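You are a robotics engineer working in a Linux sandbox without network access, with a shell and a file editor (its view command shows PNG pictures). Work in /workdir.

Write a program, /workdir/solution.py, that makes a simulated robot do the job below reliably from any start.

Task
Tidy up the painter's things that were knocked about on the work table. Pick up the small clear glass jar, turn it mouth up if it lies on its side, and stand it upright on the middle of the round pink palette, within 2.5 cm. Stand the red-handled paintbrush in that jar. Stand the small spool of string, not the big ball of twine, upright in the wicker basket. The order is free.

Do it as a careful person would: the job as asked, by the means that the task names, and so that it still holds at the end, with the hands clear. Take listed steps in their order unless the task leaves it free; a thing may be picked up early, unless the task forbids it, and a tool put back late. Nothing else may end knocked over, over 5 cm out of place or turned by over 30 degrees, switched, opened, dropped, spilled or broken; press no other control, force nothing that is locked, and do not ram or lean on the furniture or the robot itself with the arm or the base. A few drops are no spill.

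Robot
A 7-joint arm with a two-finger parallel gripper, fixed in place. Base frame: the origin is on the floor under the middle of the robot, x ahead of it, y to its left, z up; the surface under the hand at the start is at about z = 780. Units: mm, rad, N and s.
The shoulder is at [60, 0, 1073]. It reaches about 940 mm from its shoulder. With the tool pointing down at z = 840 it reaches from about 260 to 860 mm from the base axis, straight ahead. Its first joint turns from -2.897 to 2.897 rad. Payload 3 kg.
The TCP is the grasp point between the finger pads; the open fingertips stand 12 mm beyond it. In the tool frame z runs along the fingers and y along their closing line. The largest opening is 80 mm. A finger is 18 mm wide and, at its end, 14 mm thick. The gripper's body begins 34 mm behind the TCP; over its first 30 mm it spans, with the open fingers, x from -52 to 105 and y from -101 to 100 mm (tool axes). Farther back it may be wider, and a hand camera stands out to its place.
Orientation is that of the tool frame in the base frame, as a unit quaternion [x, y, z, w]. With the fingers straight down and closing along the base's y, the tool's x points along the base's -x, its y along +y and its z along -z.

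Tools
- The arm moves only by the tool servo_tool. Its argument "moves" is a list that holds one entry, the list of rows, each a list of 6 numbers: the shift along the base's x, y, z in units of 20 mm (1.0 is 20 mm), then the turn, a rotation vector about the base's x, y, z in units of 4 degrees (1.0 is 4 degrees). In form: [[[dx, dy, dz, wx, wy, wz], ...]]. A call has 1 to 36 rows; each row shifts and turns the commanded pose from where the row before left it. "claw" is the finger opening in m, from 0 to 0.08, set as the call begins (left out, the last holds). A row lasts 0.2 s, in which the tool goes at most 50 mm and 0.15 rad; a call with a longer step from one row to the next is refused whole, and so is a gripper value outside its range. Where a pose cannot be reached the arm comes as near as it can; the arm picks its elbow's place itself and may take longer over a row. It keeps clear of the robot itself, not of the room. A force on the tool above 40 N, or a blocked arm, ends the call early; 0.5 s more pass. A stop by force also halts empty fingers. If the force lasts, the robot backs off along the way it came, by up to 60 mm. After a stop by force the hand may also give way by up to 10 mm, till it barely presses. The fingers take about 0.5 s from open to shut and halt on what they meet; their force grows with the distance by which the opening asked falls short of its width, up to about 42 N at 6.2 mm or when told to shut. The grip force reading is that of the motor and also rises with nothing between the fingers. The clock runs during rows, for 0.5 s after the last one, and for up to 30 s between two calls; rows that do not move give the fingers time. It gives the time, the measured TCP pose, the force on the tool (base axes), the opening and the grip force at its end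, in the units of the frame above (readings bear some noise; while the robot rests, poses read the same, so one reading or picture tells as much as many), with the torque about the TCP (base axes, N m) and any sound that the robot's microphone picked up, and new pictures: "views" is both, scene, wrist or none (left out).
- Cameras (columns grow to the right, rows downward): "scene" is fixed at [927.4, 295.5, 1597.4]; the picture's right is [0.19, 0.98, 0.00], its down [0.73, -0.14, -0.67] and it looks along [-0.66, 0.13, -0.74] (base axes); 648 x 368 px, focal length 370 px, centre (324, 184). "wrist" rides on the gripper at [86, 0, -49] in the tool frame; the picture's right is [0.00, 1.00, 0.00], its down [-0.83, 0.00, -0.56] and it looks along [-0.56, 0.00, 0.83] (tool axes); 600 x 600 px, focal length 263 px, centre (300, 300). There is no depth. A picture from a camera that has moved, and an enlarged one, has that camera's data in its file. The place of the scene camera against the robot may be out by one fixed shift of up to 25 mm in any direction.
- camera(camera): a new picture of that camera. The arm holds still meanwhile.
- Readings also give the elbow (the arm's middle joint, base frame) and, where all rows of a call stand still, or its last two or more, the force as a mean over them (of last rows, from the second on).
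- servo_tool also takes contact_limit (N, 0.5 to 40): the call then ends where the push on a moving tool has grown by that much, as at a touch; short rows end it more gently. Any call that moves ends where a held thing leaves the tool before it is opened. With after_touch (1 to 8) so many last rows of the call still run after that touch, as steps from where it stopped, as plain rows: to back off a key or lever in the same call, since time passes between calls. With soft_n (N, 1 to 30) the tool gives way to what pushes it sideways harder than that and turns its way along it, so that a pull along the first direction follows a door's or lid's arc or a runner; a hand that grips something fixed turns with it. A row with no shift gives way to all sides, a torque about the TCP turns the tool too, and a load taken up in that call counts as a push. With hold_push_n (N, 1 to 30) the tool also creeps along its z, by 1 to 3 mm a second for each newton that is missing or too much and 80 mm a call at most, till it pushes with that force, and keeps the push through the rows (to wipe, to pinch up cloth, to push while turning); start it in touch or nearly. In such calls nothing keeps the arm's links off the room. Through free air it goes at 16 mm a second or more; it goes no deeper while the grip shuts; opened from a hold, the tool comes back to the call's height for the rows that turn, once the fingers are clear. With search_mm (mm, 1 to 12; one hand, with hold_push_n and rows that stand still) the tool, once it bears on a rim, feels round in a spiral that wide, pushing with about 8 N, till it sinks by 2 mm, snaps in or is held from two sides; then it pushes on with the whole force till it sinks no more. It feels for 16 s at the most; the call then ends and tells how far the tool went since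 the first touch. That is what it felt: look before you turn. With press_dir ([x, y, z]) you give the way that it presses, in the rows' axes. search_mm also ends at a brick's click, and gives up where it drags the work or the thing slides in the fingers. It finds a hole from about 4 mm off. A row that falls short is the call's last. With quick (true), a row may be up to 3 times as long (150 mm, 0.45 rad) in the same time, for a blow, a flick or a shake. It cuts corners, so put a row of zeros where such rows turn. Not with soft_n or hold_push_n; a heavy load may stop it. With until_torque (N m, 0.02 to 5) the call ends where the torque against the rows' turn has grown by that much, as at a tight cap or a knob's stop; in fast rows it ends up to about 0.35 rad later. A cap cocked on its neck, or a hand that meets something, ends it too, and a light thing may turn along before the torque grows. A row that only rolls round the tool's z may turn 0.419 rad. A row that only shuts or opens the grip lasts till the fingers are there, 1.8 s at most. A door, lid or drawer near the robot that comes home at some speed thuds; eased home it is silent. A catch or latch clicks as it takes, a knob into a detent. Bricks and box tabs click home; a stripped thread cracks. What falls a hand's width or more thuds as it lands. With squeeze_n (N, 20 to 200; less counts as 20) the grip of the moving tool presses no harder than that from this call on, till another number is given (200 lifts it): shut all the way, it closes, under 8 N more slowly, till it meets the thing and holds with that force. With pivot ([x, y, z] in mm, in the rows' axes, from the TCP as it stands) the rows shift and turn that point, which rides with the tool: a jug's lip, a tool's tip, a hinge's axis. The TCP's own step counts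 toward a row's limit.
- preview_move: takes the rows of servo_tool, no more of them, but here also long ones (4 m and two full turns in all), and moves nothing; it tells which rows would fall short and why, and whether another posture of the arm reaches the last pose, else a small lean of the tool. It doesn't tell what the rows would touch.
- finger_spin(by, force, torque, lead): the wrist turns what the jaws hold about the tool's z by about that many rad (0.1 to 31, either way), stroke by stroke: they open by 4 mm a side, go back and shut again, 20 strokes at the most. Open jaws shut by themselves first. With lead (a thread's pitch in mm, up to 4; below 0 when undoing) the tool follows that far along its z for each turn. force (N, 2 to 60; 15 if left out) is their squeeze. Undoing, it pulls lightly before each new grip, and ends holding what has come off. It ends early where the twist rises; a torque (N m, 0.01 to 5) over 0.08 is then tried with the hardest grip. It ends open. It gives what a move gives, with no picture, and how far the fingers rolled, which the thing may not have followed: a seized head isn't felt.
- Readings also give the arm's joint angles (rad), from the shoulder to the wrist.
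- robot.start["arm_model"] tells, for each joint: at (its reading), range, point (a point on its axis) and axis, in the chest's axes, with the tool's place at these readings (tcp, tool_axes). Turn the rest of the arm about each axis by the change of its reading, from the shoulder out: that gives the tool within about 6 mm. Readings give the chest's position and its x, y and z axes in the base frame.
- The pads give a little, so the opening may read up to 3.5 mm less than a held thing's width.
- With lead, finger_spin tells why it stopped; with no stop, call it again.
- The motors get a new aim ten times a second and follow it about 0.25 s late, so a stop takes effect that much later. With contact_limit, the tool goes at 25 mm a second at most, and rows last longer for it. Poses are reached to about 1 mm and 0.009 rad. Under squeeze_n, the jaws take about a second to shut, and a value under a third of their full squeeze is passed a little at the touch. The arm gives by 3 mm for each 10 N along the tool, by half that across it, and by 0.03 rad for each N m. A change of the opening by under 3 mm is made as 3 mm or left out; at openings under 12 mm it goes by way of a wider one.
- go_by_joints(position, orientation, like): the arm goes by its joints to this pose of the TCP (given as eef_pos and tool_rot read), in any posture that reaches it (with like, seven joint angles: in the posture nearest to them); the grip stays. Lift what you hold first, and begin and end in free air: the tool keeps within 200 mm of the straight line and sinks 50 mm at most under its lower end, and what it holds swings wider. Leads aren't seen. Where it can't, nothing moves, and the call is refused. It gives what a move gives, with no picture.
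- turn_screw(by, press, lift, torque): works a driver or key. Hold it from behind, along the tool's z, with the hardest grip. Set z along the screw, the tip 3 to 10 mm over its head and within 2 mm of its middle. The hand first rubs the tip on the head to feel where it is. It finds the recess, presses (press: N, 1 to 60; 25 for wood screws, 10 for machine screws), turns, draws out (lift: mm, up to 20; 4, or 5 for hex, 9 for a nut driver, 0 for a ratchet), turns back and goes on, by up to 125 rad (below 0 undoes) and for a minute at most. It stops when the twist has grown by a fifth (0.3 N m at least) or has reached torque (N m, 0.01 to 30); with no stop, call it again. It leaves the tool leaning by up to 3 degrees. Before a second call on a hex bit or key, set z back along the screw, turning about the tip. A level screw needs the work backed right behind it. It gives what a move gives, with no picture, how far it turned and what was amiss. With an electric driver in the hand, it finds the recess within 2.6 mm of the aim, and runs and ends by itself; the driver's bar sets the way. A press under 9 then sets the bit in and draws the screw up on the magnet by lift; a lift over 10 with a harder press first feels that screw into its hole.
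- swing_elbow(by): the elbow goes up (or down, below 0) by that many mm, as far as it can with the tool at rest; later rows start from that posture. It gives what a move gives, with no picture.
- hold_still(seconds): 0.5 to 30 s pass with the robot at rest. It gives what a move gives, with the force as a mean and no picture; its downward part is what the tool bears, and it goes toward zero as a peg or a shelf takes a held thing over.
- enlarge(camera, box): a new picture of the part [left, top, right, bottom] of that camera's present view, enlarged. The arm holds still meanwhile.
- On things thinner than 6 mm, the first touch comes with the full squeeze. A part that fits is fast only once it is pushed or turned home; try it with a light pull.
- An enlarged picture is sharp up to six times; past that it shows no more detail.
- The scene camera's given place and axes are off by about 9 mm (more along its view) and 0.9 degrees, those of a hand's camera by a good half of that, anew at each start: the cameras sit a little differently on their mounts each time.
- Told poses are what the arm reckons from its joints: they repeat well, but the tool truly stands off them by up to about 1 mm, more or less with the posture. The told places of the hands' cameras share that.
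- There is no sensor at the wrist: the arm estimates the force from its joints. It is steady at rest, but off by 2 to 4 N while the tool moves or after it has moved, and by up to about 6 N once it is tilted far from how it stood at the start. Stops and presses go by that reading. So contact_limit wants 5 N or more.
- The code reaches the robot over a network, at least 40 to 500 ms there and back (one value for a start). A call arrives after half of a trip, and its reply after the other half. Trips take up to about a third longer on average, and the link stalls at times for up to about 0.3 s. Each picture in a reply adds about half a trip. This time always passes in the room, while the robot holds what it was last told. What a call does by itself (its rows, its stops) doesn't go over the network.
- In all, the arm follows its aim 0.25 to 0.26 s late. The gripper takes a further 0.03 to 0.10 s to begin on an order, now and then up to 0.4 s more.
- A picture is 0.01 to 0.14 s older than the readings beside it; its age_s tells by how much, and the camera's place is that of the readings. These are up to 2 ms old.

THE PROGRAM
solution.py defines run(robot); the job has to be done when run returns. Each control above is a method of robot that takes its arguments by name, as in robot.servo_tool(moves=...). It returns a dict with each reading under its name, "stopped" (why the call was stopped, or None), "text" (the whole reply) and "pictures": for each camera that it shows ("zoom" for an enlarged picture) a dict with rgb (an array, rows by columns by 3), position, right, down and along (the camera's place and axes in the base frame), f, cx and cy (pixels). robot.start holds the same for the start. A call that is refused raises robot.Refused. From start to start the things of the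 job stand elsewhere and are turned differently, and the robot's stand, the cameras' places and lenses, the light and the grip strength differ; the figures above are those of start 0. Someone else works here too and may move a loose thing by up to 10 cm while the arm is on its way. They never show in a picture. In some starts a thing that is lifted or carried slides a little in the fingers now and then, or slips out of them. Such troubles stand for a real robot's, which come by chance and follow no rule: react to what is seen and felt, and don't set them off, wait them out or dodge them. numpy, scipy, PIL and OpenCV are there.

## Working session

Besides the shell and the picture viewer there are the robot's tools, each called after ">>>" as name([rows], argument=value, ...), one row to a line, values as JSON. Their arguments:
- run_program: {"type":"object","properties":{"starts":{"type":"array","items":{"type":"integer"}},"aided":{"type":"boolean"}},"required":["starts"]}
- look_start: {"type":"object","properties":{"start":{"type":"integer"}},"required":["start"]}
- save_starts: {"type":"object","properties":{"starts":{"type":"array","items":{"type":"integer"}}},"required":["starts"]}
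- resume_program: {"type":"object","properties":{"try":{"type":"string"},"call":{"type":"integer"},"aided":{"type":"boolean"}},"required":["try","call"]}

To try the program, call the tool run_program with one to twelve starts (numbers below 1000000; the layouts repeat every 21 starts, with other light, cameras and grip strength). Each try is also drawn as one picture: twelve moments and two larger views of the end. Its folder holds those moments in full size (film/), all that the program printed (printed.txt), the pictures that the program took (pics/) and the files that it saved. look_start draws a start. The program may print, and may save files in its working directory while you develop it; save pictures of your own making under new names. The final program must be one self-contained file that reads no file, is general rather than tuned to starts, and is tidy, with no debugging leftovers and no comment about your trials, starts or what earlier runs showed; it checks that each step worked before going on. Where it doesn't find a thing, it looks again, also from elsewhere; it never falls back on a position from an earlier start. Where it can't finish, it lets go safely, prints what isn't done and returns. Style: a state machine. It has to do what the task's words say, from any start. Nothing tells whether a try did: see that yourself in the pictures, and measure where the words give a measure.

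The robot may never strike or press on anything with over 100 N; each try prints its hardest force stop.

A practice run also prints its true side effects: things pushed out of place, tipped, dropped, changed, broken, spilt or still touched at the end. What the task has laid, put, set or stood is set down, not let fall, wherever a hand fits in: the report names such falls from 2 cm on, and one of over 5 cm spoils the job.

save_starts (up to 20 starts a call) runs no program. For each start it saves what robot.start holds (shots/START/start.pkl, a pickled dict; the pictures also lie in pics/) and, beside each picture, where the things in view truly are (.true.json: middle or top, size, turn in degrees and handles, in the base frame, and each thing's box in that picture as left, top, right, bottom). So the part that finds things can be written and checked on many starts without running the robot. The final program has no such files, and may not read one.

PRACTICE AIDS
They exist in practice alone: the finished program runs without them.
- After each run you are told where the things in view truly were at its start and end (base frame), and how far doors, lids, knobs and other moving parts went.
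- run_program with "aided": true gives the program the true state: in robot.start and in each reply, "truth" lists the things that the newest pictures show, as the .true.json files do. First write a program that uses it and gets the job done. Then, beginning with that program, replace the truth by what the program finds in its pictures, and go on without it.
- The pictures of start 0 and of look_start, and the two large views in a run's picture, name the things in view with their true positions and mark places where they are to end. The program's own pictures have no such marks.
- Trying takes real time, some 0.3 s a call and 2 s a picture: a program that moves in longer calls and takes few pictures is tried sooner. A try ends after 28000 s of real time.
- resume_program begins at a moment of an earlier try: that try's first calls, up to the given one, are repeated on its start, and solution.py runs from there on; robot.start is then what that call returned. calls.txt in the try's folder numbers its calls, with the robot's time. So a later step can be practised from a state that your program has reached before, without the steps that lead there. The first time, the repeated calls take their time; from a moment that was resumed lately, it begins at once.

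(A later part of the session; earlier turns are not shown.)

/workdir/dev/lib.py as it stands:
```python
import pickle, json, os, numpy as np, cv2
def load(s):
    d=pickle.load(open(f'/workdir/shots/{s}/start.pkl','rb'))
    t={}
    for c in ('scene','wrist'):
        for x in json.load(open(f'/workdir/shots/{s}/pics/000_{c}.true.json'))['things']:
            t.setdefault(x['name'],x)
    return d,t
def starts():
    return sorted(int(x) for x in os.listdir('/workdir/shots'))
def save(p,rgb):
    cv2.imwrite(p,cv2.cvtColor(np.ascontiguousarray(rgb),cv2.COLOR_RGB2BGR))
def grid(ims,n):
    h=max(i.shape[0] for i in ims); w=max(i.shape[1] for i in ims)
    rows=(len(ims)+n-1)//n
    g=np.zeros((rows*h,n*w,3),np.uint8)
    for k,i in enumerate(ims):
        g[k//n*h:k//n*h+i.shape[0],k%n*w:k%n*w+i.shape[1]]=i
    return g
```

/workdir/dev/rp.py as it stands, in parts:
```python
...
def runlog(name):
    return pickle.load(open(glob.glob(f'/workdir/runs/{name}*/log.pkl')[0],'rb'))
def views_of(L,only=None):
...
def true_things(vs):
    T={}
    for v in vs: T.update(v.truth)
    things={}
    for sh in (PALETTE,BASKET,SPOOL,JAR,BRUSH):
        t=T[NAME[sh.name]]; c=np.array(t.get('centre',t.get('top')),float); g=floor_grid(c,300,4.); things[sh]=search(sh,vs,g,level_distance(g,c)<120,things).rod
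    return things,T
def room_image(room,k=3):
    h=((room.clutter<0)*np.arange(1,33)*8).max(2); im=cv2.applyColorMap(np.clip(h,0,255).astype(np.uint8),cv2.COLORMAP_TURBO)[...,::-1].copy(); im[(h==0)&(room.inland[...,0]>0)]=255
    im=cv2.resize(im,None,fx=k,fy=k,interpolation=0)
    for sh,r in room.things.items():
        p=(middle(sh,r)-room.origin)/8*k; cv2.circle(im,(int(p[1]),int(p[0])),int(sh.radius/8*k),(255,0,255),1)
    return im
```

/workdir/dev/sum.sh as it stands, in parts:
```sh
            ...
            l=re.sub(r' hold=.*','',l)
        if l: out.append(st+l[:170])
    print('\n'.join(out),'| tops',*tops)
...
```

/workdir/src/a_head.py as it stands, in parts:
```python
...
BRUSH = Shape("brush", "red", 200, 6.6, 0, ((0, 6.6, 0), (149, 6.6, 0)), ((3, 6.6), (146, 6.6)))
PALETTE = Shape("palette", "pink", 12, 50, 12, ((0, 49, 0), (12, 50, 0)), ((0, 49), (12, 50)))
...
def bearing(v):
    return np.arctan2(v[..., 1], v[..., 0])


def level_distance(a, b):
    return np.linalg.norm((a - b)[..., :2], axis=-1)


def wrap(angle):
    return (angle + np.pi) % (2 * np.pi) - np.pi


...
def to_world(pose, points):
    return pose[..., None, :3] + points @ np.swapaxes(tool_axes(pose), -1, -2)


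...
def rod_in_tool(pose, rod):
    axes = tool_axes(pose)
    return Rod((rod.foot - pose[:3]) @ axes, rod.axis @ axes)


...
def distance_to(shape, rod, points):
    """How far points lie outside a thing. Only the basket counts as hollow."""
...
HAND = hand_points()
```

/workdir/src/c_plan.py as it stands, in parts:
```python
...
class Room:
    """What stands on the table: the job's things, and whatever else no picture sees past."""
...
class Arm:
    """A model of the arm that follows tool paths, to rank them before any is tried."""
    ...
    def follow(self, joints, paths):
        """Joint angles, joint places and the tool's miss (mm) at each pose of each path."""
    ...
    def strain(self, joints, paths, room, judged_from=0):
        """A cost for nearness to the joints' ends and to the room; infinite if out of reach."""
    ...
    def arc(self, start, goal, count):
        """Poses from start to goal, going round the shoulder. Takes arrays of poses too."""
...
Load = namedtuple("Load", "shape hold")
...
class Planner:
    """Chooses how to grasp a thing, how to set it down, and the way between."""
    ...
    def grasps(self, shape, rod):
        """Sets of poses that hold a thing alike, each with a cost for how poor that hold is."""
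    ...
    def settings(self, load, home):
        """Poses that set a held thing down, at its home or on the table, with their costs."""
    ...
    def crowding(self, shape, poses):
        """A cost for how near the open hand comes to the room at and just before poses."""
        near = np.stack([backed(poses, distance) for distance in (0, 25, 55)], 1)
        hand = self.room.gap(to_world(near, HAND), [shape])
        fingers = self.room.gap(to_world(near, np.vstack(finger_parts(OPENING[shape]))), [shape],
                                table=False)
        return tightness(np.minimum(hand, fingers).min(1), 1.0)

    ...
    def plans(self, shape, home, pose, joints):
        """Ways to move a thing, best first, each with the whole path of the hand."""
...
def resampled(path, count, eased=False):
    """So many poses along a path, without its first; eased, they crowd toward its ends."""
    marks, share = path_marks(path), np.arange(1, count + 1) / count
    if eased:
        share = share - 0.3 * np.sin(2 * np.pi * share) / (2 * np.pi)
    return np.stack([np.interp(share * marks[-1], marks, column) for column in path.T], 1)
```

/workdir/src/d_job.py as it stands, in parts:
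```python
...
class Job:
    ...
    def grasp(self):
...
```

```bash
cd /workdir; sed -i "s/        if l: out.append(st+l\[:170\])/        if l and not re.match(' !! glide',l) and not (out and out[-1].endswith(l[:170]) and '!!' in l): out.append(st+l[:170])/" dev/sum.sh; dev/sum.sh 008_start7 008_start8 008_start1 | head -70; python3 - <<'EOF'
exec(open('/workdir/dev/rp.py').read())
L=runlog('008_start6')
for k in (104,106,107,108,109,110): 
    n,a,r=L[k]; print(k,n,r['eef_pos'],np.array(r['joint angles']),r['elbow'],np.sum(a['moves'][0],0)*20 if 'moves' in a else '', r['text'][:230] if k==108 else '')
print(np.array(L[0][2]['arm_model']['range']).T)
EOF
```

```text
===== 008_start7
PREP#16 plan cost 4.0 of 24 home=True g=[363. 339. 841.][348. -17.] s=[892. 9. 847.][345. -17.]
APPR#17 refit spool 0.01 seen 1.0 [371. 340. 818.] [0. 0. 1.] err [-81.04 -4.95 0.] tilt0
APPR#17 search spool 0.99 seen 1.0 [447. 345. 818.] [0. 0. 1.] err [-5.12 0.16 0.] tilt0
PREP#36 plan cost 4.0 of 24 home=True g=[450. 347. 841.][341. -17.] s=[892. 9. 847.][345. -17.]
SET_#49 #52 z=914.5 w=0.0 F=[0.3, -1.2, 1.7] stopped in row 13: the held thing left the tool; the commanded pose is now the measured one
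SET_#49 !! set_down the hand met something
SURV#54 search spool 0.94 seen 3.0 [891. 13. 824.] [0. 0. 1.] err [0.64 5.04 0.] tilt0
SURV#54 refit spool 0.00 seen 2.5 [436. 340. 818.] [0. 0. 1.] err [-453.91 332.03 -6.] tilt0
PREP#70 plan cost 2.8 of 24 home=True g=[500. 14. 820.][269. -47.] s=[602. 83. 860.][264. 38.]
GRAS#73 !! grasp the thing has left the fingers
RECO#80 !! recover the arm fell short
PREP#100 plan cost 2.8 of 24 home=True g=[495. 16. 818.][271. -49.] s=[602. 83. 860.][264. 38.]
CARR#110 refit palette 1.00 seen 0.7 [602. 90. 786.] [0. 0. 1.] err [-0.3 7.37 0.] tilt0
SET_#113 refit palette 1.00 seen 0.7 [602. 91. 786.] [0. 0. 1.] err [-0.3 7.89 0.] tilt0
PREP#136 no plan of 0
PREP#136 no plan of 0
INSP#136 refit jar 0.46 seen 1.9 [602. 89. 834.] [0. 0. 1.] err [-1.72 2.59 0.5] tilt0
INSP#136 search jar 0.46 seen 1.9 [602. 89. 834.] [0. 0. 1.] err [-1.72 2.59 0.5] tilt0
PREP#144 no plan of 0
PREP#144 no plan of 0
PREP#152 no plan of 0
PREP#152 no plan of 0
PREP#160 no plan of 0
PREP#160 no plan of 0
INSP#160 refit jar 0.45 seen 1.9 [602. 89. 834.] [0. 0. 1.] err [-1.76 2.67 0.5] tilt0
INSP#160 search jar 0.45 seen 1.9 [602. 89. 834.] [0. 0. 1.] err [-1.73 2.66 0.5] tilt0
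PREP#168 no plan of 0
PREP#168 no plan of 0
INSP#168 refit jar 0.48 seen 1.8 [604. 88. 834.] [0. 0. 1.] err [-0.14 1.6 0.5] tilt0
INSP#168 search jar 0.50 seen 1.8 [604. 88. 834.] [0. 0. 1.] err [-0.06 1.85 0.5] tilt0
PREP#176 no plan of 0
PREP#176 no plan of 0
PREP#184 no plan of 0
PREP#184 no plan of 0 | tops 251 189 122 112
===== 008_start8
PREP#16 plan cost 5.4 of 23 home=True g=[209. 386. 847.][324. -17.] s=[652. 606. 853.][405. -17.]
PREP#52 plan cost 3.2 of 17 home=True g=[415. 433. 820.][313. -40.] s=[360. 510. 861.][359. 45.]
PREP#88 plan cost 0.5 of 21 home=True g=[67. 536. 796.][301. -22.] s=[356. 503. 926.][285. 68.]
GRAS#91 hold NONE err [13.36 -56.97 1.02] tilt0
GRAS#91 !! grasp the thing is not before the fingers
SURV#96 refit brush 0.31 seen 3.4 [92. 527. 788.] [-0.5 0.87 0.01] err [23.94 -41.47 1.58] tilt0
PREP#112 plan cost 0.3 of 22 home=True g=[52. 594. 796.][300. -22.] s=[359. 502. 926.][300. 68.]
SET_#125 hold sc 0.95 d=12 [112. 0. 55.] 72.2 w=12.6 at [360. 500. 1031.] err [-3.02 5.1 7.93] tilt91 mine3
SURV#135 refit brush 0.13 seen 4.0 [353. 504. 904.] [-0.05 0.05 1.] err [-6.64 21.43 17.22] tilt118 | tops 204 196 123 115 291 291 251
===== 008_start10
PREP#16 plan cost 4.1 of 24 home=True g=[124. 614. 841.][413. -17.] s=[535. 693. 847.][415. -17.]
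PREP#52 plan cost 3.2 of 24 home=True g=[320. 302. 820.][337. -47.] s=[357. 519. 860.][345. 38.]
CARR#62 hold sc 0.78 d=6 [37. -0. 58.] 37.2 w=62.8 at [358. 518. 892.] err [1.95 -1.11 1.53] tilt1 mine1
PREP#88 plan cost 0.7 of 21 home=True g=[13. 560. 796.][314. -22.] s=[360. 519. 926.][345. 68.]
GRAS#91 hold sc 0.97 d=20 [108. 1. 75.] 61.6 w=12.5 at [14. 558. 816.] err [-1.69 0.85 -0.27] tilt7 mine83 | tops 191 189 120 113 291 291
===== 008_start12
PREP#16 plan cost 6.7 of 24 home=True g=[431. 648. 847.][345. -30.] s=[915. 167. 853.][355. -30.]
PREP#52 plan cost 2.7 of 24 home=True g=[499. 212. 819.][269. -48.] s=[473. 403. 860.][269. 38.]
GRAS#55 hold sc 0.83 d=6 [38. 0. 91.] 34.5 w=80.0 at [499. 239. 844.] err [-0.53 2.74 5.08] tilt89 mine82
PREP#88 plan cost 6.5 of 20 home=True g=[323. 414. 795.][253. 15.] s=[470. 415. 924.][299. -75.] | tops 240 195 120 112 249 279
104 servo_tool [514.9, 91.7, 936.4] [-1.05 -1.26  1.76  2.69 -0.03  0.28  1.72] [-21.0, 306.0, 1155.0] [ -0.02   1.08 -90.88   0.85  -0.71  -0.62] Traceback (most recent call last):
  File "<stdin>", line 4, in <module>
KeyError: 'eef_pos'
```

```bash
cd /workdir; python3 - <<'EOF'
exec(open('/workdir/dev/rp.py').read())
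def dump(run,ks):
  L=runlog(run)
  for k in ks: 
    n,a,r=L[k]
    if 'eef_pos' in r: print(k,n,r['eef_pos'],np.array(r['joint angles']),r['elbow'],r['width'],np.sum(a['moves'][0],0)[:3]*20 if 'moves' in a else '',r['contact_force'])
  return L
L=dump('008_start6',(104,106,107,108,109,110,111)); print(L[108][2]['text'][:600])
print(np.array(L[0][2]['arm_model']['range']).T)
L=dump('008_start7',range(76,85))
print(L[81][2]['text'][:300]); print([ (k,t) for k in (75,77,78,79,80) for t in (L[k][2].get('truth') or []) if t['name']=='brush jar'])
L=runlog('008_start0'); print([(k,L[k][0],L[k][2].get('width'),L[k][2].get('stopped')) for k in range(59,64)])
EOF
```

```text
104 servo_tool [514.9, 91.7, 936.4] [-1.05 -1.26  1.76  2.69 -0.03  0.28  1.72] [-21.0, 306.0, 1155.0] 12.5 [ -0.02   1.08 -90.88] [-0.8, 2.5, 3.6]
107 servo_tool [514.6, 90.8, 925.6] [-1.06 -1.27  1.79  2.68 -0.02  0.27  1.74] [-18.0, 308.1, 1149.9] 39.5 [0. 0. 0.] [-0.8, 2.8, 2.4]
108 servo_tool [462.0, 151.8, 1026.1] [-0.66 -0.92  1.4   2.67 -0.55  0.69  1.97] [-81.1, 213.1, 1276.0] 39.5 [-52.23  61.08 117.69] [-0.1, 2.4, 1.1]
109 servo_tool [462.0, 151.8, 1025.9] [-0.66 -0.92  1.4   2.67 -0.55  0.69  1.97] [-80.9, 214.0, 1275.9] 39.5 [0. 0. 0.] [-0.2, 2.2, 1.3]
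110 servo_tool [462.0, 152.9, 1025.9] [-0.66 -0.92  1.4   2.67 -0.55  0.69  1.97] [-80.9, 214.0, 1275.9] 39.5 [-30.51  36.11  16.28] [0.2, 2.5, 1.0]
111 servo_tool [462.0, 152.9, 1026.0] [-0.66 -0.92  1.4   2.67 -0.55  0.69  1.97] [-80.9, 214.0, 1275.9] 39.5 [0. 0. 0.] [0.2, 2.5, 1.1]
clock: 202.4
eef_pos: [462.0, 151.8, 1026.1]
tool_rot: [0.345, 0.737, -0.241, 0.528]
contact_force: [-0.1, 2.4, 1.1]
moment: [-0.1, 0.03, -0.31]
width: 39.5
finger_force: 0.0
joint angles: [-0.661, -0.92, 1.396, 2.672, -0.546, 0.689, 1.969]
elbow: [-81.1, 213.1, 1276.0]
out of reach, approached as far as the arm can: row 13 (row 13: the arm would meet the robot's body; short by 8.0 mm and 0.0 rad)
joints allow a turn about the tool's z of: [0.0, -5.934]
chest position: [-0.0, 0.0, 1073.0]
chest axes: [[1.0, 0.0, 0.0], [0.0, 1.0, 0.0], [0.0, 0.0, 1.0]]
[[-2.86 -1.73 -2.86  0.1  -2.86 -0.58 -3.65]
 [ 2.86  1.73  2.86  3.04  2.86  3.12  2.08]]
77 servo_tool [497.2, 13.3, 819.8] [ 0.15  0.36  0.12  2.38 -1.02  1.02 -0.45] [245.0, 39.0, 1340.0] 79.9 [ -0.52 -26.46 -24.19] [-0.3, 0.8, 0.0]
78 servo_tool [497.5, 13.1, 819.9] [ 0.16  0.36  0.12  2.38 -1.02  1.02 -0.44] [245.0, 39.0, 1340.0] 61.4 [0. 0. 0.] [-1.3, 1.1, -0.6]
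79 servo_tool [498.5, 13.6, 844.2] [ 0.15  0.3   0.12  2.39 -0.99  1.05 -0.5 ] [228.9, 37.0, 1350.1] 47.3 [ 0.  0. 20.] [-2.3, -0.6, 10.8]
81 servo_tool [498.7, 14.2, 847.5] [ 0.16  0.29  0.13  2.39 -0.98  1.06 -0.5 ] [226.0, 37.0, 1352.0] 79.9 [0. 0. 0.] [0.3, 0.0, -0.9]
82 servo_tool [498.2, 50.3, 874.1] [ 0.2   0.25  0.17  2.36 -0.9   1.14 -0.53] [210.8, 45.2, 1359.1] 79.9 [ 0.63 36.61 34.05] [0.1, -1.4, -1.5]
83 servo_tool [498.1, 50.2, 874.1] [ 0.2   0.25  0.17  2.36 -0.9   1.14 -0.53] [210.8, 45.2, 1359.1] 79.9 [0. 0. 0.] [0.2, -1.5, -1.8]
84 servo_tool [498.9, 87.2, 908.9] [ 0.24  0.21  0.22  2.31 -0.81  1.23 -0.57] [195.1, 51.0, 1366.2] 79.9 [ 0.63 36.61 34.05] [-0.2, -1.0, -1.7]
clock: 148.1
eef_pos: [498.7, 14.2, 847.5]
tool_rot: [-0.643, 0.654, -0.28, -0.285]
contact_force: [0.3, 0.0, -0.9]
mean force: [0.26, -0.03, -0.72]
moment: [0.03, 0.15, -0.03]
width: 79.9
finger_force: 0.1
joint angles: [0.157, 0.293, 0.126, 2.389, -0.984, 1.058, -0.499]
elbow: [226.0, 37.0, 1352.0
[(75, {'name': 'brush jar', 'centre': [499.0, -14.0, 811.0], 'size': [64.0, 64.0, 85.0], 'yaw': 175.0, 'tilt': 89, 'foot_top_z': [770.0, 853.0]}), (77, {'name': 'brush jar', 'centre': [499.0, -14.0, 811.0], 'size': [64.0, 64.0, 85.0], 'yaw': 175.0, 'tilt': 89, 'foot_top_z': [770.0, 853.0]}), (78, {'name': 'brush jar', 'centre': [497.0, -15.0, 811.0], 'size': [64.0, 64.0, 85.0], 'yaw': 178.0, 'tilt': 89, 'foot_top_z': [770.0, 851.0]}), (79, {'name': 'brush jar', 'centre': [498.0, -12.0, 810.0], 'size': [64.0, 64.0, 85.0], 'yaw': 177.0, 'tilt': 89, 'foot_top_z': [770.0, 850.0]}), (80, {'name': 'brush jar', 'centre': [498.0, -12.0, 810.0], 'size': [64.0, 64.0, 85.0], 'yaw': 177.0, 'tilt': 89, 'foot_top_z': [770.0, 850.0]})]
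[(59, 'servo_tool', 80.0, None), (60, 'servo_tool', 61.4, None), (61, 'servo_tool', 46.2, None), (62, 'camera', None, None), (63, 'servo_tool', 80.0, None)]
```

View /workdir/runs/008_start6/film.png

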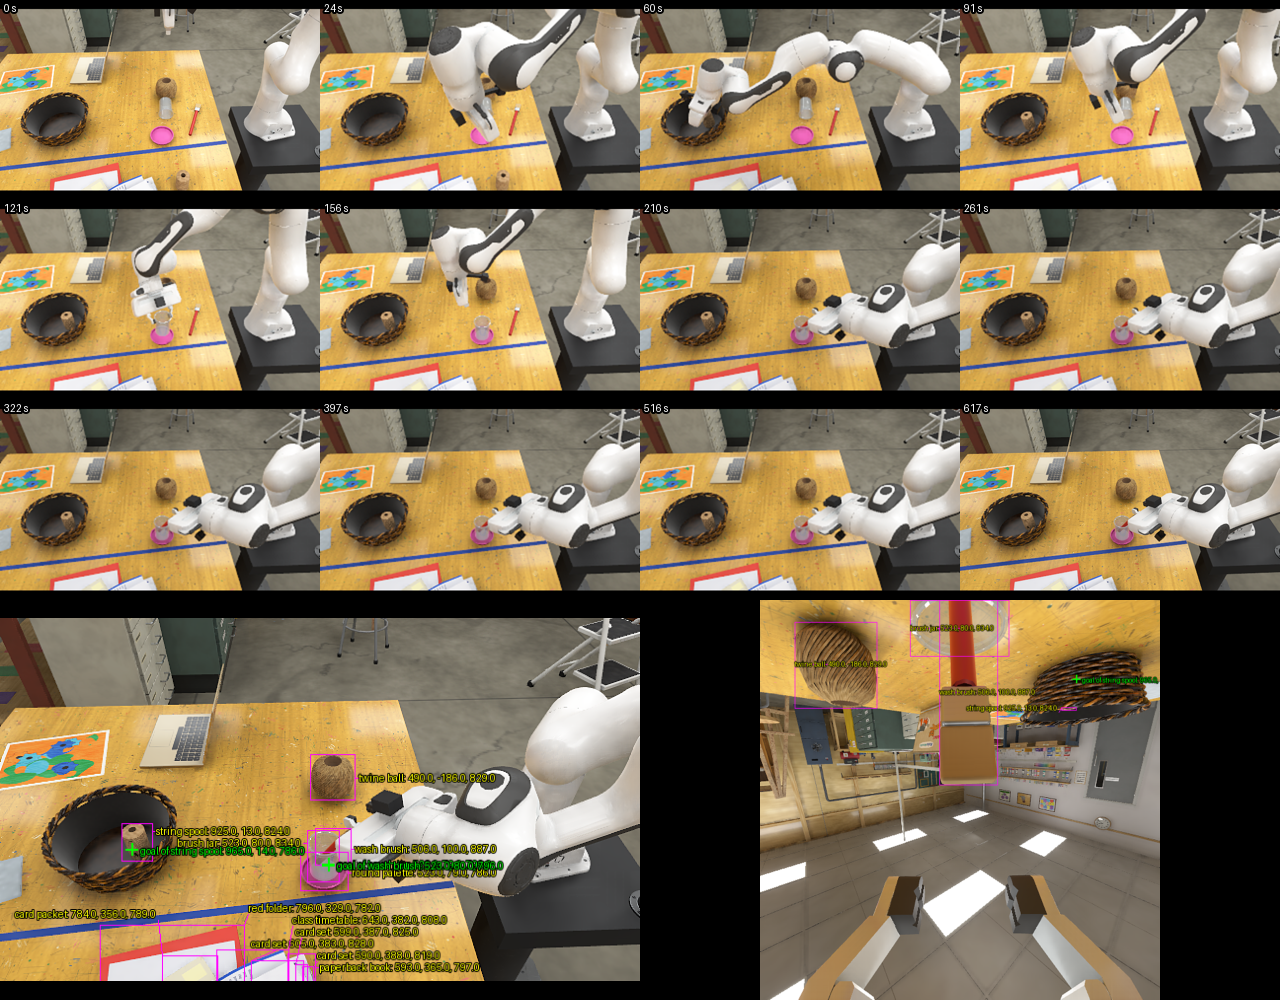

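```bash
cd /workdir; cat >> dev/rp.py <<'EOF'
def pose_of(r,shoulder):
    x,y,z=Rotation.from_quat(r['tool_rot']).as_matrix().T; q=r['joint angles']
    h=bearing(np.array(r['eef_pos'])-shoulder)+np.pi-q[6]
    return np.array([*r['eef_pos'],h+wrap(np.arctan2(y[0],-y[1])-h),np.arctan2(-x[2],-z[2])])
EOF
cat > dev/t4.py <<'EOF'
exec(open('/workdir/dev/rp.py').read())
import re
for d in sorted(glob.glob('/workdir/runs/00[78]*')):
    L=runlog(d.split('/')[-1]); txt=open(d+'/dev.txt').read(); arm=Arm(L[0][2])
    m=list(re.finditer(r'RELEASE #(\d+) t=\S+ brush',txt))
    if not m: continue
    k1=int(m[-1][1]); k0=int(list(re.finditer(r'APPROACH #(\d+) t=\S+ brush',txt))[-1][1])
    rs=[r for n,a,r in L[k0-4:k1] if n=='servo_tool']; P=np.array([pose_of(r,arm.shoulder) for r in rs]); P[:,3]=np.unwrap(P[:,3]) if 0 else P[:,3]
    path=np.vstack([arm.arc(a,b,12) for a,b in zip(P[:-1],P[1:])])
    q,pl,miss=arm.follow(np.array(rs[0]['joint angles']),path[None])
    print(d.split('/')[-1],'rel heading',np.degrees(P[-1,3]-bearing(P[-1,:3]-arm.shoulder)).round(),np.degrees(P[-1,4]).round(),'r',level_distance(P[-1,:3],arm.shoulder).round(),np.array(rs[-1]['joint angles']),q[0,-1])
L=runlog('008_start7'); ks=(122,124,126,128,130,132,134,136); V=views_of(L[:137],ks); vs=[V[k] for k in ks]; things,T=true_things(vs)
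room=Room(vs,things[PALETTE].foot,things); arm=Arm(L[0][2]); P=Planner(arm,room); r=L[135][2]; pose=pose_of(r,arm.shoulder); print(things[BRUSH])
for g,fl in P.grasps(BRUSH,things[BRUSH]):
    print(np.degrees(g[:,3:]).round().tolist(),P.crowding(BRUSH,g),distance_to(BRUSH,things[BRUSH],to_world(g,HAND)).min(1),arm.strain(np.array(r['joint angles']),arm.arc(pose,g,16),room,15))
save('/workdir/dev/t.png',np.hstack([room_image(room,3),cv2.resize(vs[-1].rgb,(570,570))]))
EOF
python3 dev/t4.py
```

```text
007_start0 rel heading 298.0 -75.0 r 551.0 [ 1.    0.37  0.46  2.28 -1.67  1.39 -0.56] [ 1.02  0.37  0.44  2.28 -1.67  1.38 -0.56]
007_start1 rel heading 283.0 -74.0 r 489.0 [ 1.24  0.34  0.33  2.3  -1.36  1.49 -0.5 ] [ 1.37  0.33  0.19  2.3  -1.34  1.46 -0.5 ]
007_start2 rel heading 298.0 -89.0 r 449.0 [-1.17 -0.46  2.45  2.51 -1.45  1.28 -0.29] [-0.5  -1.23  1.89  2.59 -0.74  0.56 -0.65]
007_start3 rel heading 77.0 -89.0 r 504.0 [-0.1   0.54  0.21  2.2   1.32  1.55  0.44] [-0.3   0.57  0.42  2.2   1.25  1.46  0.46]
007_start4 rel heading 227.0 74.0 r 502.0 [ 0.14  0.15  0.03  2.55  1.88  1.11 -2.71] [ 0.12  0.16  0.05  2.55  1.88  1.11 -2.71]
007_start5 rel heading 241.0 61.0 r 511.0 [-0.46  0.17 -0.26  2.42  1.51  1.04 -2.49] [-0.51  0.16 -0.21  2.42  1.51  1.04 -2.49]
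008_start0 rel heading 271.0 71.0 r 554.0 [ 0.44  0.55  0.34  1.95  0.96  1.4  -2.45] [ 0.61  0.53  0.16  1.94  1.03  1.47 -2.48]
008_start10 rel heading 286.0 62.0 r 602.0 [-0.11  1.2   1.2   1.65 -0.06  1.33 -1.87] [-0.1   1.18  1.18  1.65 -0.04  1.33 -1.89]
008_start12 rel heading 254.0 -75.0 r 583.0 [-1.18 -1.25  1.98  1.66 -0.1   1.41 -1.19] [-1.18 -1.23  1.99  1.65 -0.11  1.41 -1.18]
008_start6 rel heading 119.0 71.0 r 464.0 [-1.06 -1.27  1.79  2.68 -0.02  0.27  1.74] [-1.05 -1.32  1.82  2.68  0.16  0.27  1.62]
008_start8 rel heading 226.0 73.0 r 576.0 [ 0.12  0.38  0.71  2.31  1.8   0.83 -2.67] [ 0.16  0.37  0.66  2.31  1.81  0.85 -2.67]
Rod(foot=array([431.65, 263.07, 786.6 ]), axis=array([-0.85, -0.53,  0.  ]))
[[212.0, -0.0]] [0.] [34.27] [2.49]
[[212.0, -0.0]] [0.] [34.27] [1.77]
[[212.0, 8.0]] [0.] [32.28] [1.41]
[[212.0, 8.0]] [0.] [30.89] [1.21]
[[212.0, 15.0]] [0.] [26.1] [inf]
[[212.0, 15.0]] [0.] [22.32] [inf]
[[212.0, 22.0]] [1.37] [21.64] [inf]
[[212.0, 22.0]] [1.37] [14.2] [inf]
[[212.0, 30.0]] [inf] [19.81] [inf]
[[212.0, 30.0]] [inf] [8.17] [inf]
[[392.0, 0.0]] [0.] [34.27] [2.55]
[[392.0, 0.0]] [0.] [34.27] [1.72]
[[392.0, -8.0]] [0.] [31.79] [1.26]
[[392.0, -8.0]] [0.] [31.79] [0.96]
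[[392.0, -15.0]] [0.] [25.43] [0.65]
[[392.0, -15.0]] [0.] [25.43] [0.4]
[[392.0, -22.0]] [0.] [18.51] [1.]
[[392.0, -22.0]] [0.] [18.52] [0.51]
[[392.0, -30.0]] [0.02] [10.06] [5.4]
[[392.0, -30.0]] [0.02] [10.07] [4.33]
```

View /workdir/dev/t.png

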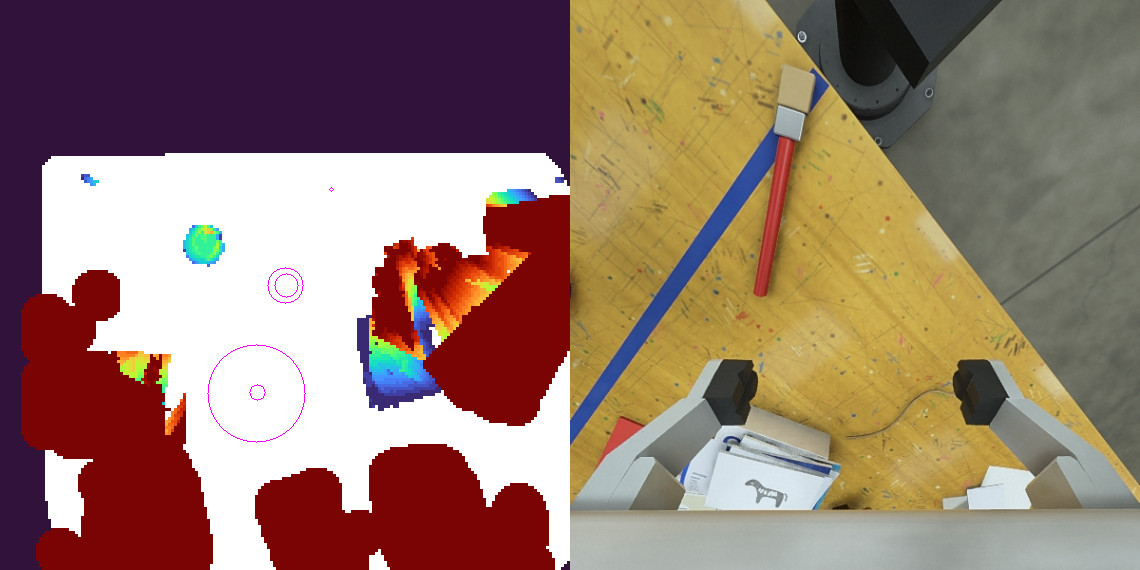

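```bash
cd /workdir; cat > dev/t4.py <<'EOF'
exec(open('/workdir/dev/rp.py').read())
L=runlog('008_start7'); ks=(122,124,126,128,130,132,134,136); V=views_of(L[:137],ks); vs=[V[k] for k in ks]; things,T=true_things(vs)
room=Room(vs,things[PALETTE].foot,things); arm=Arm(L[0][2]); P=Planner(arm,room); r=L[135][2]; pose=pose_of(r,arm.shoulder); J=np.array(r['joint angles'])
g=[g for g,fl in P.grasps(BRUSH,things[BRUSH])][16]; load=Load(BRUSH,rod_in_tool(g[0],things[BRUSH]))
S,c=P.settings(load,True); st=arm.strain(J,arm.arc(pose,S,16),room,15); q,pl,miss=arm.follow(J,arm.arc(pose,S,16))
for s,a,b,qq,m in zip(S,c,st,q[:,-1],miss[:,-1]): print(np.degrees(s[3:]).round(),a.round(1),b.round(1),qq,m.round(1))
Q=P.ranked
def ranked(plans,paths,joints):
    dense=np.array([resampled(p,90) for p in paths]); q,pl,miss=arm.follow(joints,dense)
    for p,qq,m,d in list(zip(plans,q,miss,dense))[:8]:
        sl=np.minimum(qq-arm.low,arm.high-qq); k=np.unravel_index(sl.argmin(),sl.shape)
        print(p.cost.round(1),np.degrees(p.grasp[3:]).round(),np.degrees(p.setting[3:]).round(),m.max().round(1),m.argmax(),k,sl.min().round(2),d[:,2].max().round())
    return Q(plans,paths,joints)
P.ranked=ranked; print(len(P.plans(BRUSH,True,pose,J)),len(P.plans(BRUSH,False,pose,J)))
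EOF
python3 dev/t4.py
```

```text
[70. 68.] 1.5 inf [-1.79 -1.37  1.84  1.6   0.21  1.61  1.88] 0.0
[85. 68.] 1.4 inf [-1.63 -1.32  1.84  1.84  0.14  1.29  1.81] 0.0
[100.  68.] 0.7 1.6 [-1.49 -1.28  1.83  2.07  0.09  0.96  1.76] 0.0
[115.  68.] 0.0 0.1 [-1.39 -1.27  1.82  2.27  0.05  0.62  1.69] 0.0
[130.  68.] 0.0 0.0 [-1.33 -1.28  1.81  2.44  0.09  0.26  1.58] 0.0
[145.  68.] 0.0 0.0 [-1.36 -1.27  1.87  2.56  0.26 -0.13  1.34] 0.0
[160.  68.] 0.0 inf [-1.53 -1.11  1.97  2.62  0.33 -0.57  1.05] 0.0
[175.  68.] 0.0 inf [-1.8  -0.85  2.11  2.68  0.19 -0.58  0.77] 175.6
[189.  68.] 0.0 inf [-0.09  0.43  0.25  2.73  0.02 -0.58 -0.11] 265.2
[204.  68.] 0.0 2.0 [ 0.03  0.13  0.07  2.5   2.67  0.71 -2.9 ] 0.0
[219.  68.] 0.0 0.0 [-0.15  0.16  0.17  2.48  2.24  0.8  -2.73] 0.0
[234.  68.] 0.3 0.0 [-0.21  0.21  0.15  2.42  1.86  0.94 -2.61] 0.0
[249.  68.] 0.0 0.0 [-0.26  0.28  0.14  2.31  1.54  1.09 -2.54] 0.0
[264.  68.] 0.0 0.0 [-0.31  0.38  0.15  2.16  1.26  1.25 -2.49] 0.0
[279.  68.] 0.0 0.0 [-0.33  0.49  0.18  1.98  1.02  1.41 -2.47] 0.0
[294.  68.] 0.0 0.0 [-0.34  0.61  0.21  1.77  0.81  1.59 -2.46] 0.0
[309.  68.] 0.0 0.0 [-0.32  0.74  0.25  1.55  0.62  1.77 -2.48] 0.0
[324.  68.] 0.3 0.0 [-0.28  0.88  0.29  1.31  0.44  1.97 -2.52] 0.0
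[338.  68.] 3.2 0.0 [-0.2   1.02  0.32  1.06  0.25  2.17 -2.6 ] 0.0
[353.  68.] 3.1 0.9 [-0.09  1.16  0.34  0.78  0.05  2.38 -2.75] 0.1
[368.  68.] 0.1 5.2 [ 0.05  1.28  0.32  0.53 -0.2   2.54 -3.01] 0.8
[383.  68.] 0.0 1.8 [ 0.11  1.19  0.33  0.71 -0.43  2.46 -3.25] 0.1
[398.  68.] 0.0 1.2 [ 0.12  1.06  0.38  0.98 -0.62  2.33 -3.4 ] 0.0
1.5 [392. -15.] [324.  75.] 518.1 89 (np.int64(33), np.int64(3)) 0.0 1031.0
1.7 [392. -15.] [309.  75.] 91.6 41 (np.int64(32), np.int64(3)) 0.0 1031.0
1.8 [392. -15.] [294.  75.] 93.4 40 (np.int64(31), np.int64(3)) 0.0 1031.0
1.9 [392. -15.] [279.  75.] 95.5 39 (np.int64(30), np.int64(3)) 0.0 1031.0
2.0 [392. -22.] [309.  68.] 91.3 43 (np.int64(30), np.int64(3)) 0.0 1032.0
2.0 [392. -15.] [264.  75.] 96.9 38 (np.int64(29), np.int64(3)) 0.0 1030.0
2.1 [392. -22.] [294.  68.] 92.5 42 (np.int64(29), np.int64(3)) 0.0 1032.0
2.2 [392. -15.] [249.  75.] 93.0 36 (np.int64(28), np.int64(3)) 0.0 1030.0
3.0 [392. -15.] [318. -15.] 88.4 51 (np.int64(40), np.int64(3)) 0.0 959.0
3.2 [392. -15.] [315. -15.] 101.2 55 (np.int64(39), np.int64(3)) 0.0 959.0
3.4 [392. -22.] [318. -22.] 83.0 53 (np.int64(37), np.int64(3)) 0.0 959.0
3.4 [392. -15.] [333. -15.] 109.5 60 (np.int64(42), np.int64(3)) 0.0 959.0
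3.4 [392. -15.] [311. -15.] 89.8 50 (np.int64(39), np.int64(3)) 0.0 959.0
3.5 [392. -15.] [308. -15.] 91.4 43 (np.int64(33), np.int64(3)) 0.0 1025.0
3.5 [392. -15.] [323. -15.] 90.2 45 (np.int64(35), np.int64(3)) 0.0 1022.0
3.6 [392. -22.] [308. -22.] 90.9 45 (np.int64(31), np.int64(3)) 0.0 1040.0
0 0
```

```bash
cd /workdir && ls && wc -l src/* && cat build.sh && cat src/a_head.py
```

```text
__pycache__
build.sh
dev
pics
runs
shots
solution.py
src
start0
  176 src/a_head.py
  485 src/b_eyes.py
  317 src/c_plan.py
  436 src/d_job.py
   75 src/z_dev.py
 1489 total
#!/bin/bash
cd /workdir
if [ "$1" = final ]; then cat src/a_head.py src/b_eyes.py src/c_plan.py src/d_job.py > solution.py
else cat src/a_head.py src/b_eyes.py src/c_plan.py src/d_job.py src/z_dev.py > solution.py; fi
python3 -m py_compile solution.py && wc -l solution.py
"""Tidy the painter's things: spool into the basket, jar onto the palette, brush into the jar.

The hand camera is calibrated on the grain of the table. Things are found by fitting their
outlines to its pictures, and whatever else stands about is carved out of the same pictures.
A state machine moves one thing at a time, and looks before each grasp and each release.

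Units are mm and rad. A pose is (x, y, z, heading, lean): the closing line of the fingers stays
level, the camera's side of the hand points along the heading, and the hand leans toward it.
"""
import itertools
from collections import Counter, namedtuple
from enum import Enum, auto
from functools import cached_property

import cv2
import numpy as np
from scipy import ndimage
from scipy.optimize import least_squares
from scipy.spatial.transform import Rotation

TABLE = 780.0
UP = np.array([0.0, 0.0, 1.0])
CAMERA = np.array([86.0, 0.0, -49.0])
FULL_OPENING = 80.0

# Every thing is a body of revolution about a rod that runs from its foot to its top.
# rims: (station, radius, rounding) of both ends; flank: (station, radius) of both ends.
Shape = namedtuple("Shape", "name colour length radius floor rims flank")
Rod = namedtuple("Rod", "foot axis")

JAR = Shape("jar", "glass", 85, 32, 4, ((2, 28, 2), (81, 30.5, 3.5)), ((4, 30), (72, 30)))
SPOOL = Shape("spool", "tan", 76, 23, 0, ((5, 18, 5), (70, 17, 6)), ((6, 23), (68, 23)))
BRUSH = Shape("brush", "red", 200, 6.6, 0, ((0, 6.6, 0), (149, 6.6, 0)), ((3, 6.6), (146, 6.6)))
PALETTE = Shape("palette", "pink", 12, 50, 12, ((0, 49, 0), (12, 50, 0)), ((0, 49), (12, 50)))
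BASKET = Shape("basket", "dark", 101, 132, 6, ((4, 98, 4), (92, 121, 9)), ((6, 102), (88, 126)))
LIP = JAR._replace(rims=((80, 31, 3), (81, 31, 3)), flank=((80, 34), (81, 34)))
STEM = BRUSH._replace(rims=((85, 6.6, 0), (149, 6.6, 0)), flank=((85, 6.6), (146, 6.6)))
SHAPES = (PALETTE, BASKET, BRUSH, JAR, SPOOL)
LOOSE = (SPOOL, JAR, BRUSH)
HOME_OF = {SPOOL: BASKET, JAR: PALETTE, BRUSH: JAR}
FERRULE, BRISTLES, HEAD_RADIUS = (151, 168), (175, 196), 14.5


# ---------------------------------------------------------------------------------- geometry

def unit(v):
    return v / np.maximum(np.linalg.norm(v, axis=-1, keepdims=True), 1e-9)


def level(azimuth):
    return np.array([np.cos(azimuth), np.sin(azimuth), 0.0])


def bearing(v):
    return np.arctan2(v[..., 1], v[..., 0])


def level_distance(a, b):
    return np.linalg.norm((a - b)[..., :2], axis=-1)


def wrap(angle):
    return (angle + np.pi) % (2 * np.pi) - np.pi


def ramp(value, zero, one):
    return np.clip((value - zero) / (one - zero), 0, 1)


def tool_axes(pose):
    """The tool's axes as columns, for one pose or an array of them."""
    ch, sh, cl, sl = (f(pose[..., k]) for k in (3, 4) for f in (np.cos, np.sin))
    return np.stack([np.stack([cl * ch, cl * sh, -sl], -1), np.stack([sh, -ch, 0 * sh], -1),
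                     np.stack([-sl * ch, -sl * sh, -cl], -1)], -1)


def to_world(pose, points):
    return pose[..., None, :3] + points @ np.swapaxes(tool_axes(pose), -1, -2)


def shifted(pose, by):
    return pose + np.append(by, (0.0, 0.0))


def backed(pose, distance):
    """The pose drawn back along the fingers."""
    out = pose.copy()
    out[..., :3] -= distance * tool_axes(pose)[..., 2]
    return out


def station(rod, distance):
    return rod.foot + np.multiply.outer(distance, rod.axis)


def middle(shape, rod):
    return station(rod, shape.length / 2)


def is_upright(rod):
    return rod.axis[2] > 0.95


def rod_in_tool(pose, rod):
    axes = tool_axes(pose)
    return Rod((rod.foot - pose[:3]) @ axes, rod.axis @ axes)


def rod_in_world(pose, hold):
    axes = tool_axes(pose)
    return Rod(pose[:3] + axes @ hold.foot, axes @ hold.axis)


def box_points(*spans, step=14.0):
    """Points on the faces of a box that is given by its three spans."""
    ticks = [np.linspace(a, b, int(np.ceil(abs(b - a) / step)) + 1) for a, b in spans]
    points = np.array(list(itertools.product(*ticks)))
    return points[np.any([np.isin(points[:, k], spans[k]) for k in range(3)], axis=0)]


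def finger_parts(opening):
    """Corners of the convex parts of both fingers, in tool axes."""
    tip = box_points((-9, 9), (0, 14), (-9, 12), step=30)
    shank = np.vstack([box_points((-9, 9), (4, 14), (-10, -9), step=30),
                       box_points((-11, 11), (10, 28), (-34, -24), step=30)])
    return [(part + (0, opening / 2, 0)) * (1, side, 1) for part in (tip, shank) for side in (1, -1)]


def hand_points():
    """Points on the palm, its two attachments and the last link of the arm, in tool axes."""
    around = np.linspace(0, 2 * np.pi, 12, endpoint=False)
    link = [(45 * np.cos(a), 45 * np.sin(a), z) for a in around for z in (-105, -135, -165)]
    return np.vstack([box_points((-20, 20), (-100, 100), (-34, -34), step=20),
                      box_points((-28, 28), (-101, 101), (-90, -90), step=50),
                      box_points((-52, -30), (-17, 17), (-78, -38), step=22),
                      box_points((78, 105), (-14, 14), (-70, -38), step=30),
                      box_points((-25, 25), (-95, -60), (-140, -105), step=50), link])


def ring_points(shape, rod, stations, count):
    across = unit(np.cross(rod.axis, (0.3, 0.9, 0.1)))
    angles = np.linspace(0, 2 * np.pi, count, endpoint=False)
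    ring = np.c_[np.cos(angles), np.sin(angles)] @ [across, np.cross(rod.axis, across)]
    return (station(rod, stations)[:, None] + shape.radius * ring).reshape(-1, 3)


def rim_points(shape, rod):
    return ring_points(shape, rod, [shape.length], 24)


def surface_points(shape, rod):
    return ring_points(shape, rod, np.linspace(0, shape.length, shape.length // 20 + 2), 10)


def displacement(shape, one, other):
    """How far apart two places of a thing are, at the end where they differ most."""
    ends = [0, shape.length]
    return np.linalg.norm(station(one, ends) - station(other, ends), axis=1).max()


def distance_to(shape, rod, points):
    """How far points lie outside a thing. Only the basket counts as hollow."""
    along = (points - rod.foot) @ rod.axis
    out = np.sqrt(np.maximum(np.sum((points - rod.foot) ** 2, -1) - along ** 2, 0))
    if shape is BASKET:
        (s0, r0, _), (s1, r1, thickness) = shape.rims
        share = ramp((along - s0) * (s1 - s0) + (out - r0) * (r1 - r0), 0,
                     (s1 - s0) ** 2 + (r1 - r0) ** 2)
        return np.hypot(along - s0 - share * (s1 - s0), out - r0 - share * (r1 - r0)) - thickness
    beyond, out = np.abs(along - shape.length / 2) - shape.length / 2, out - shape.radius
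    return (np.hypot(np.maximum(beyond, 0), np.maximum(out, 0))
            + np.minimum(np.maximum(beyond, out), 0))


HAND = hand_points()
```

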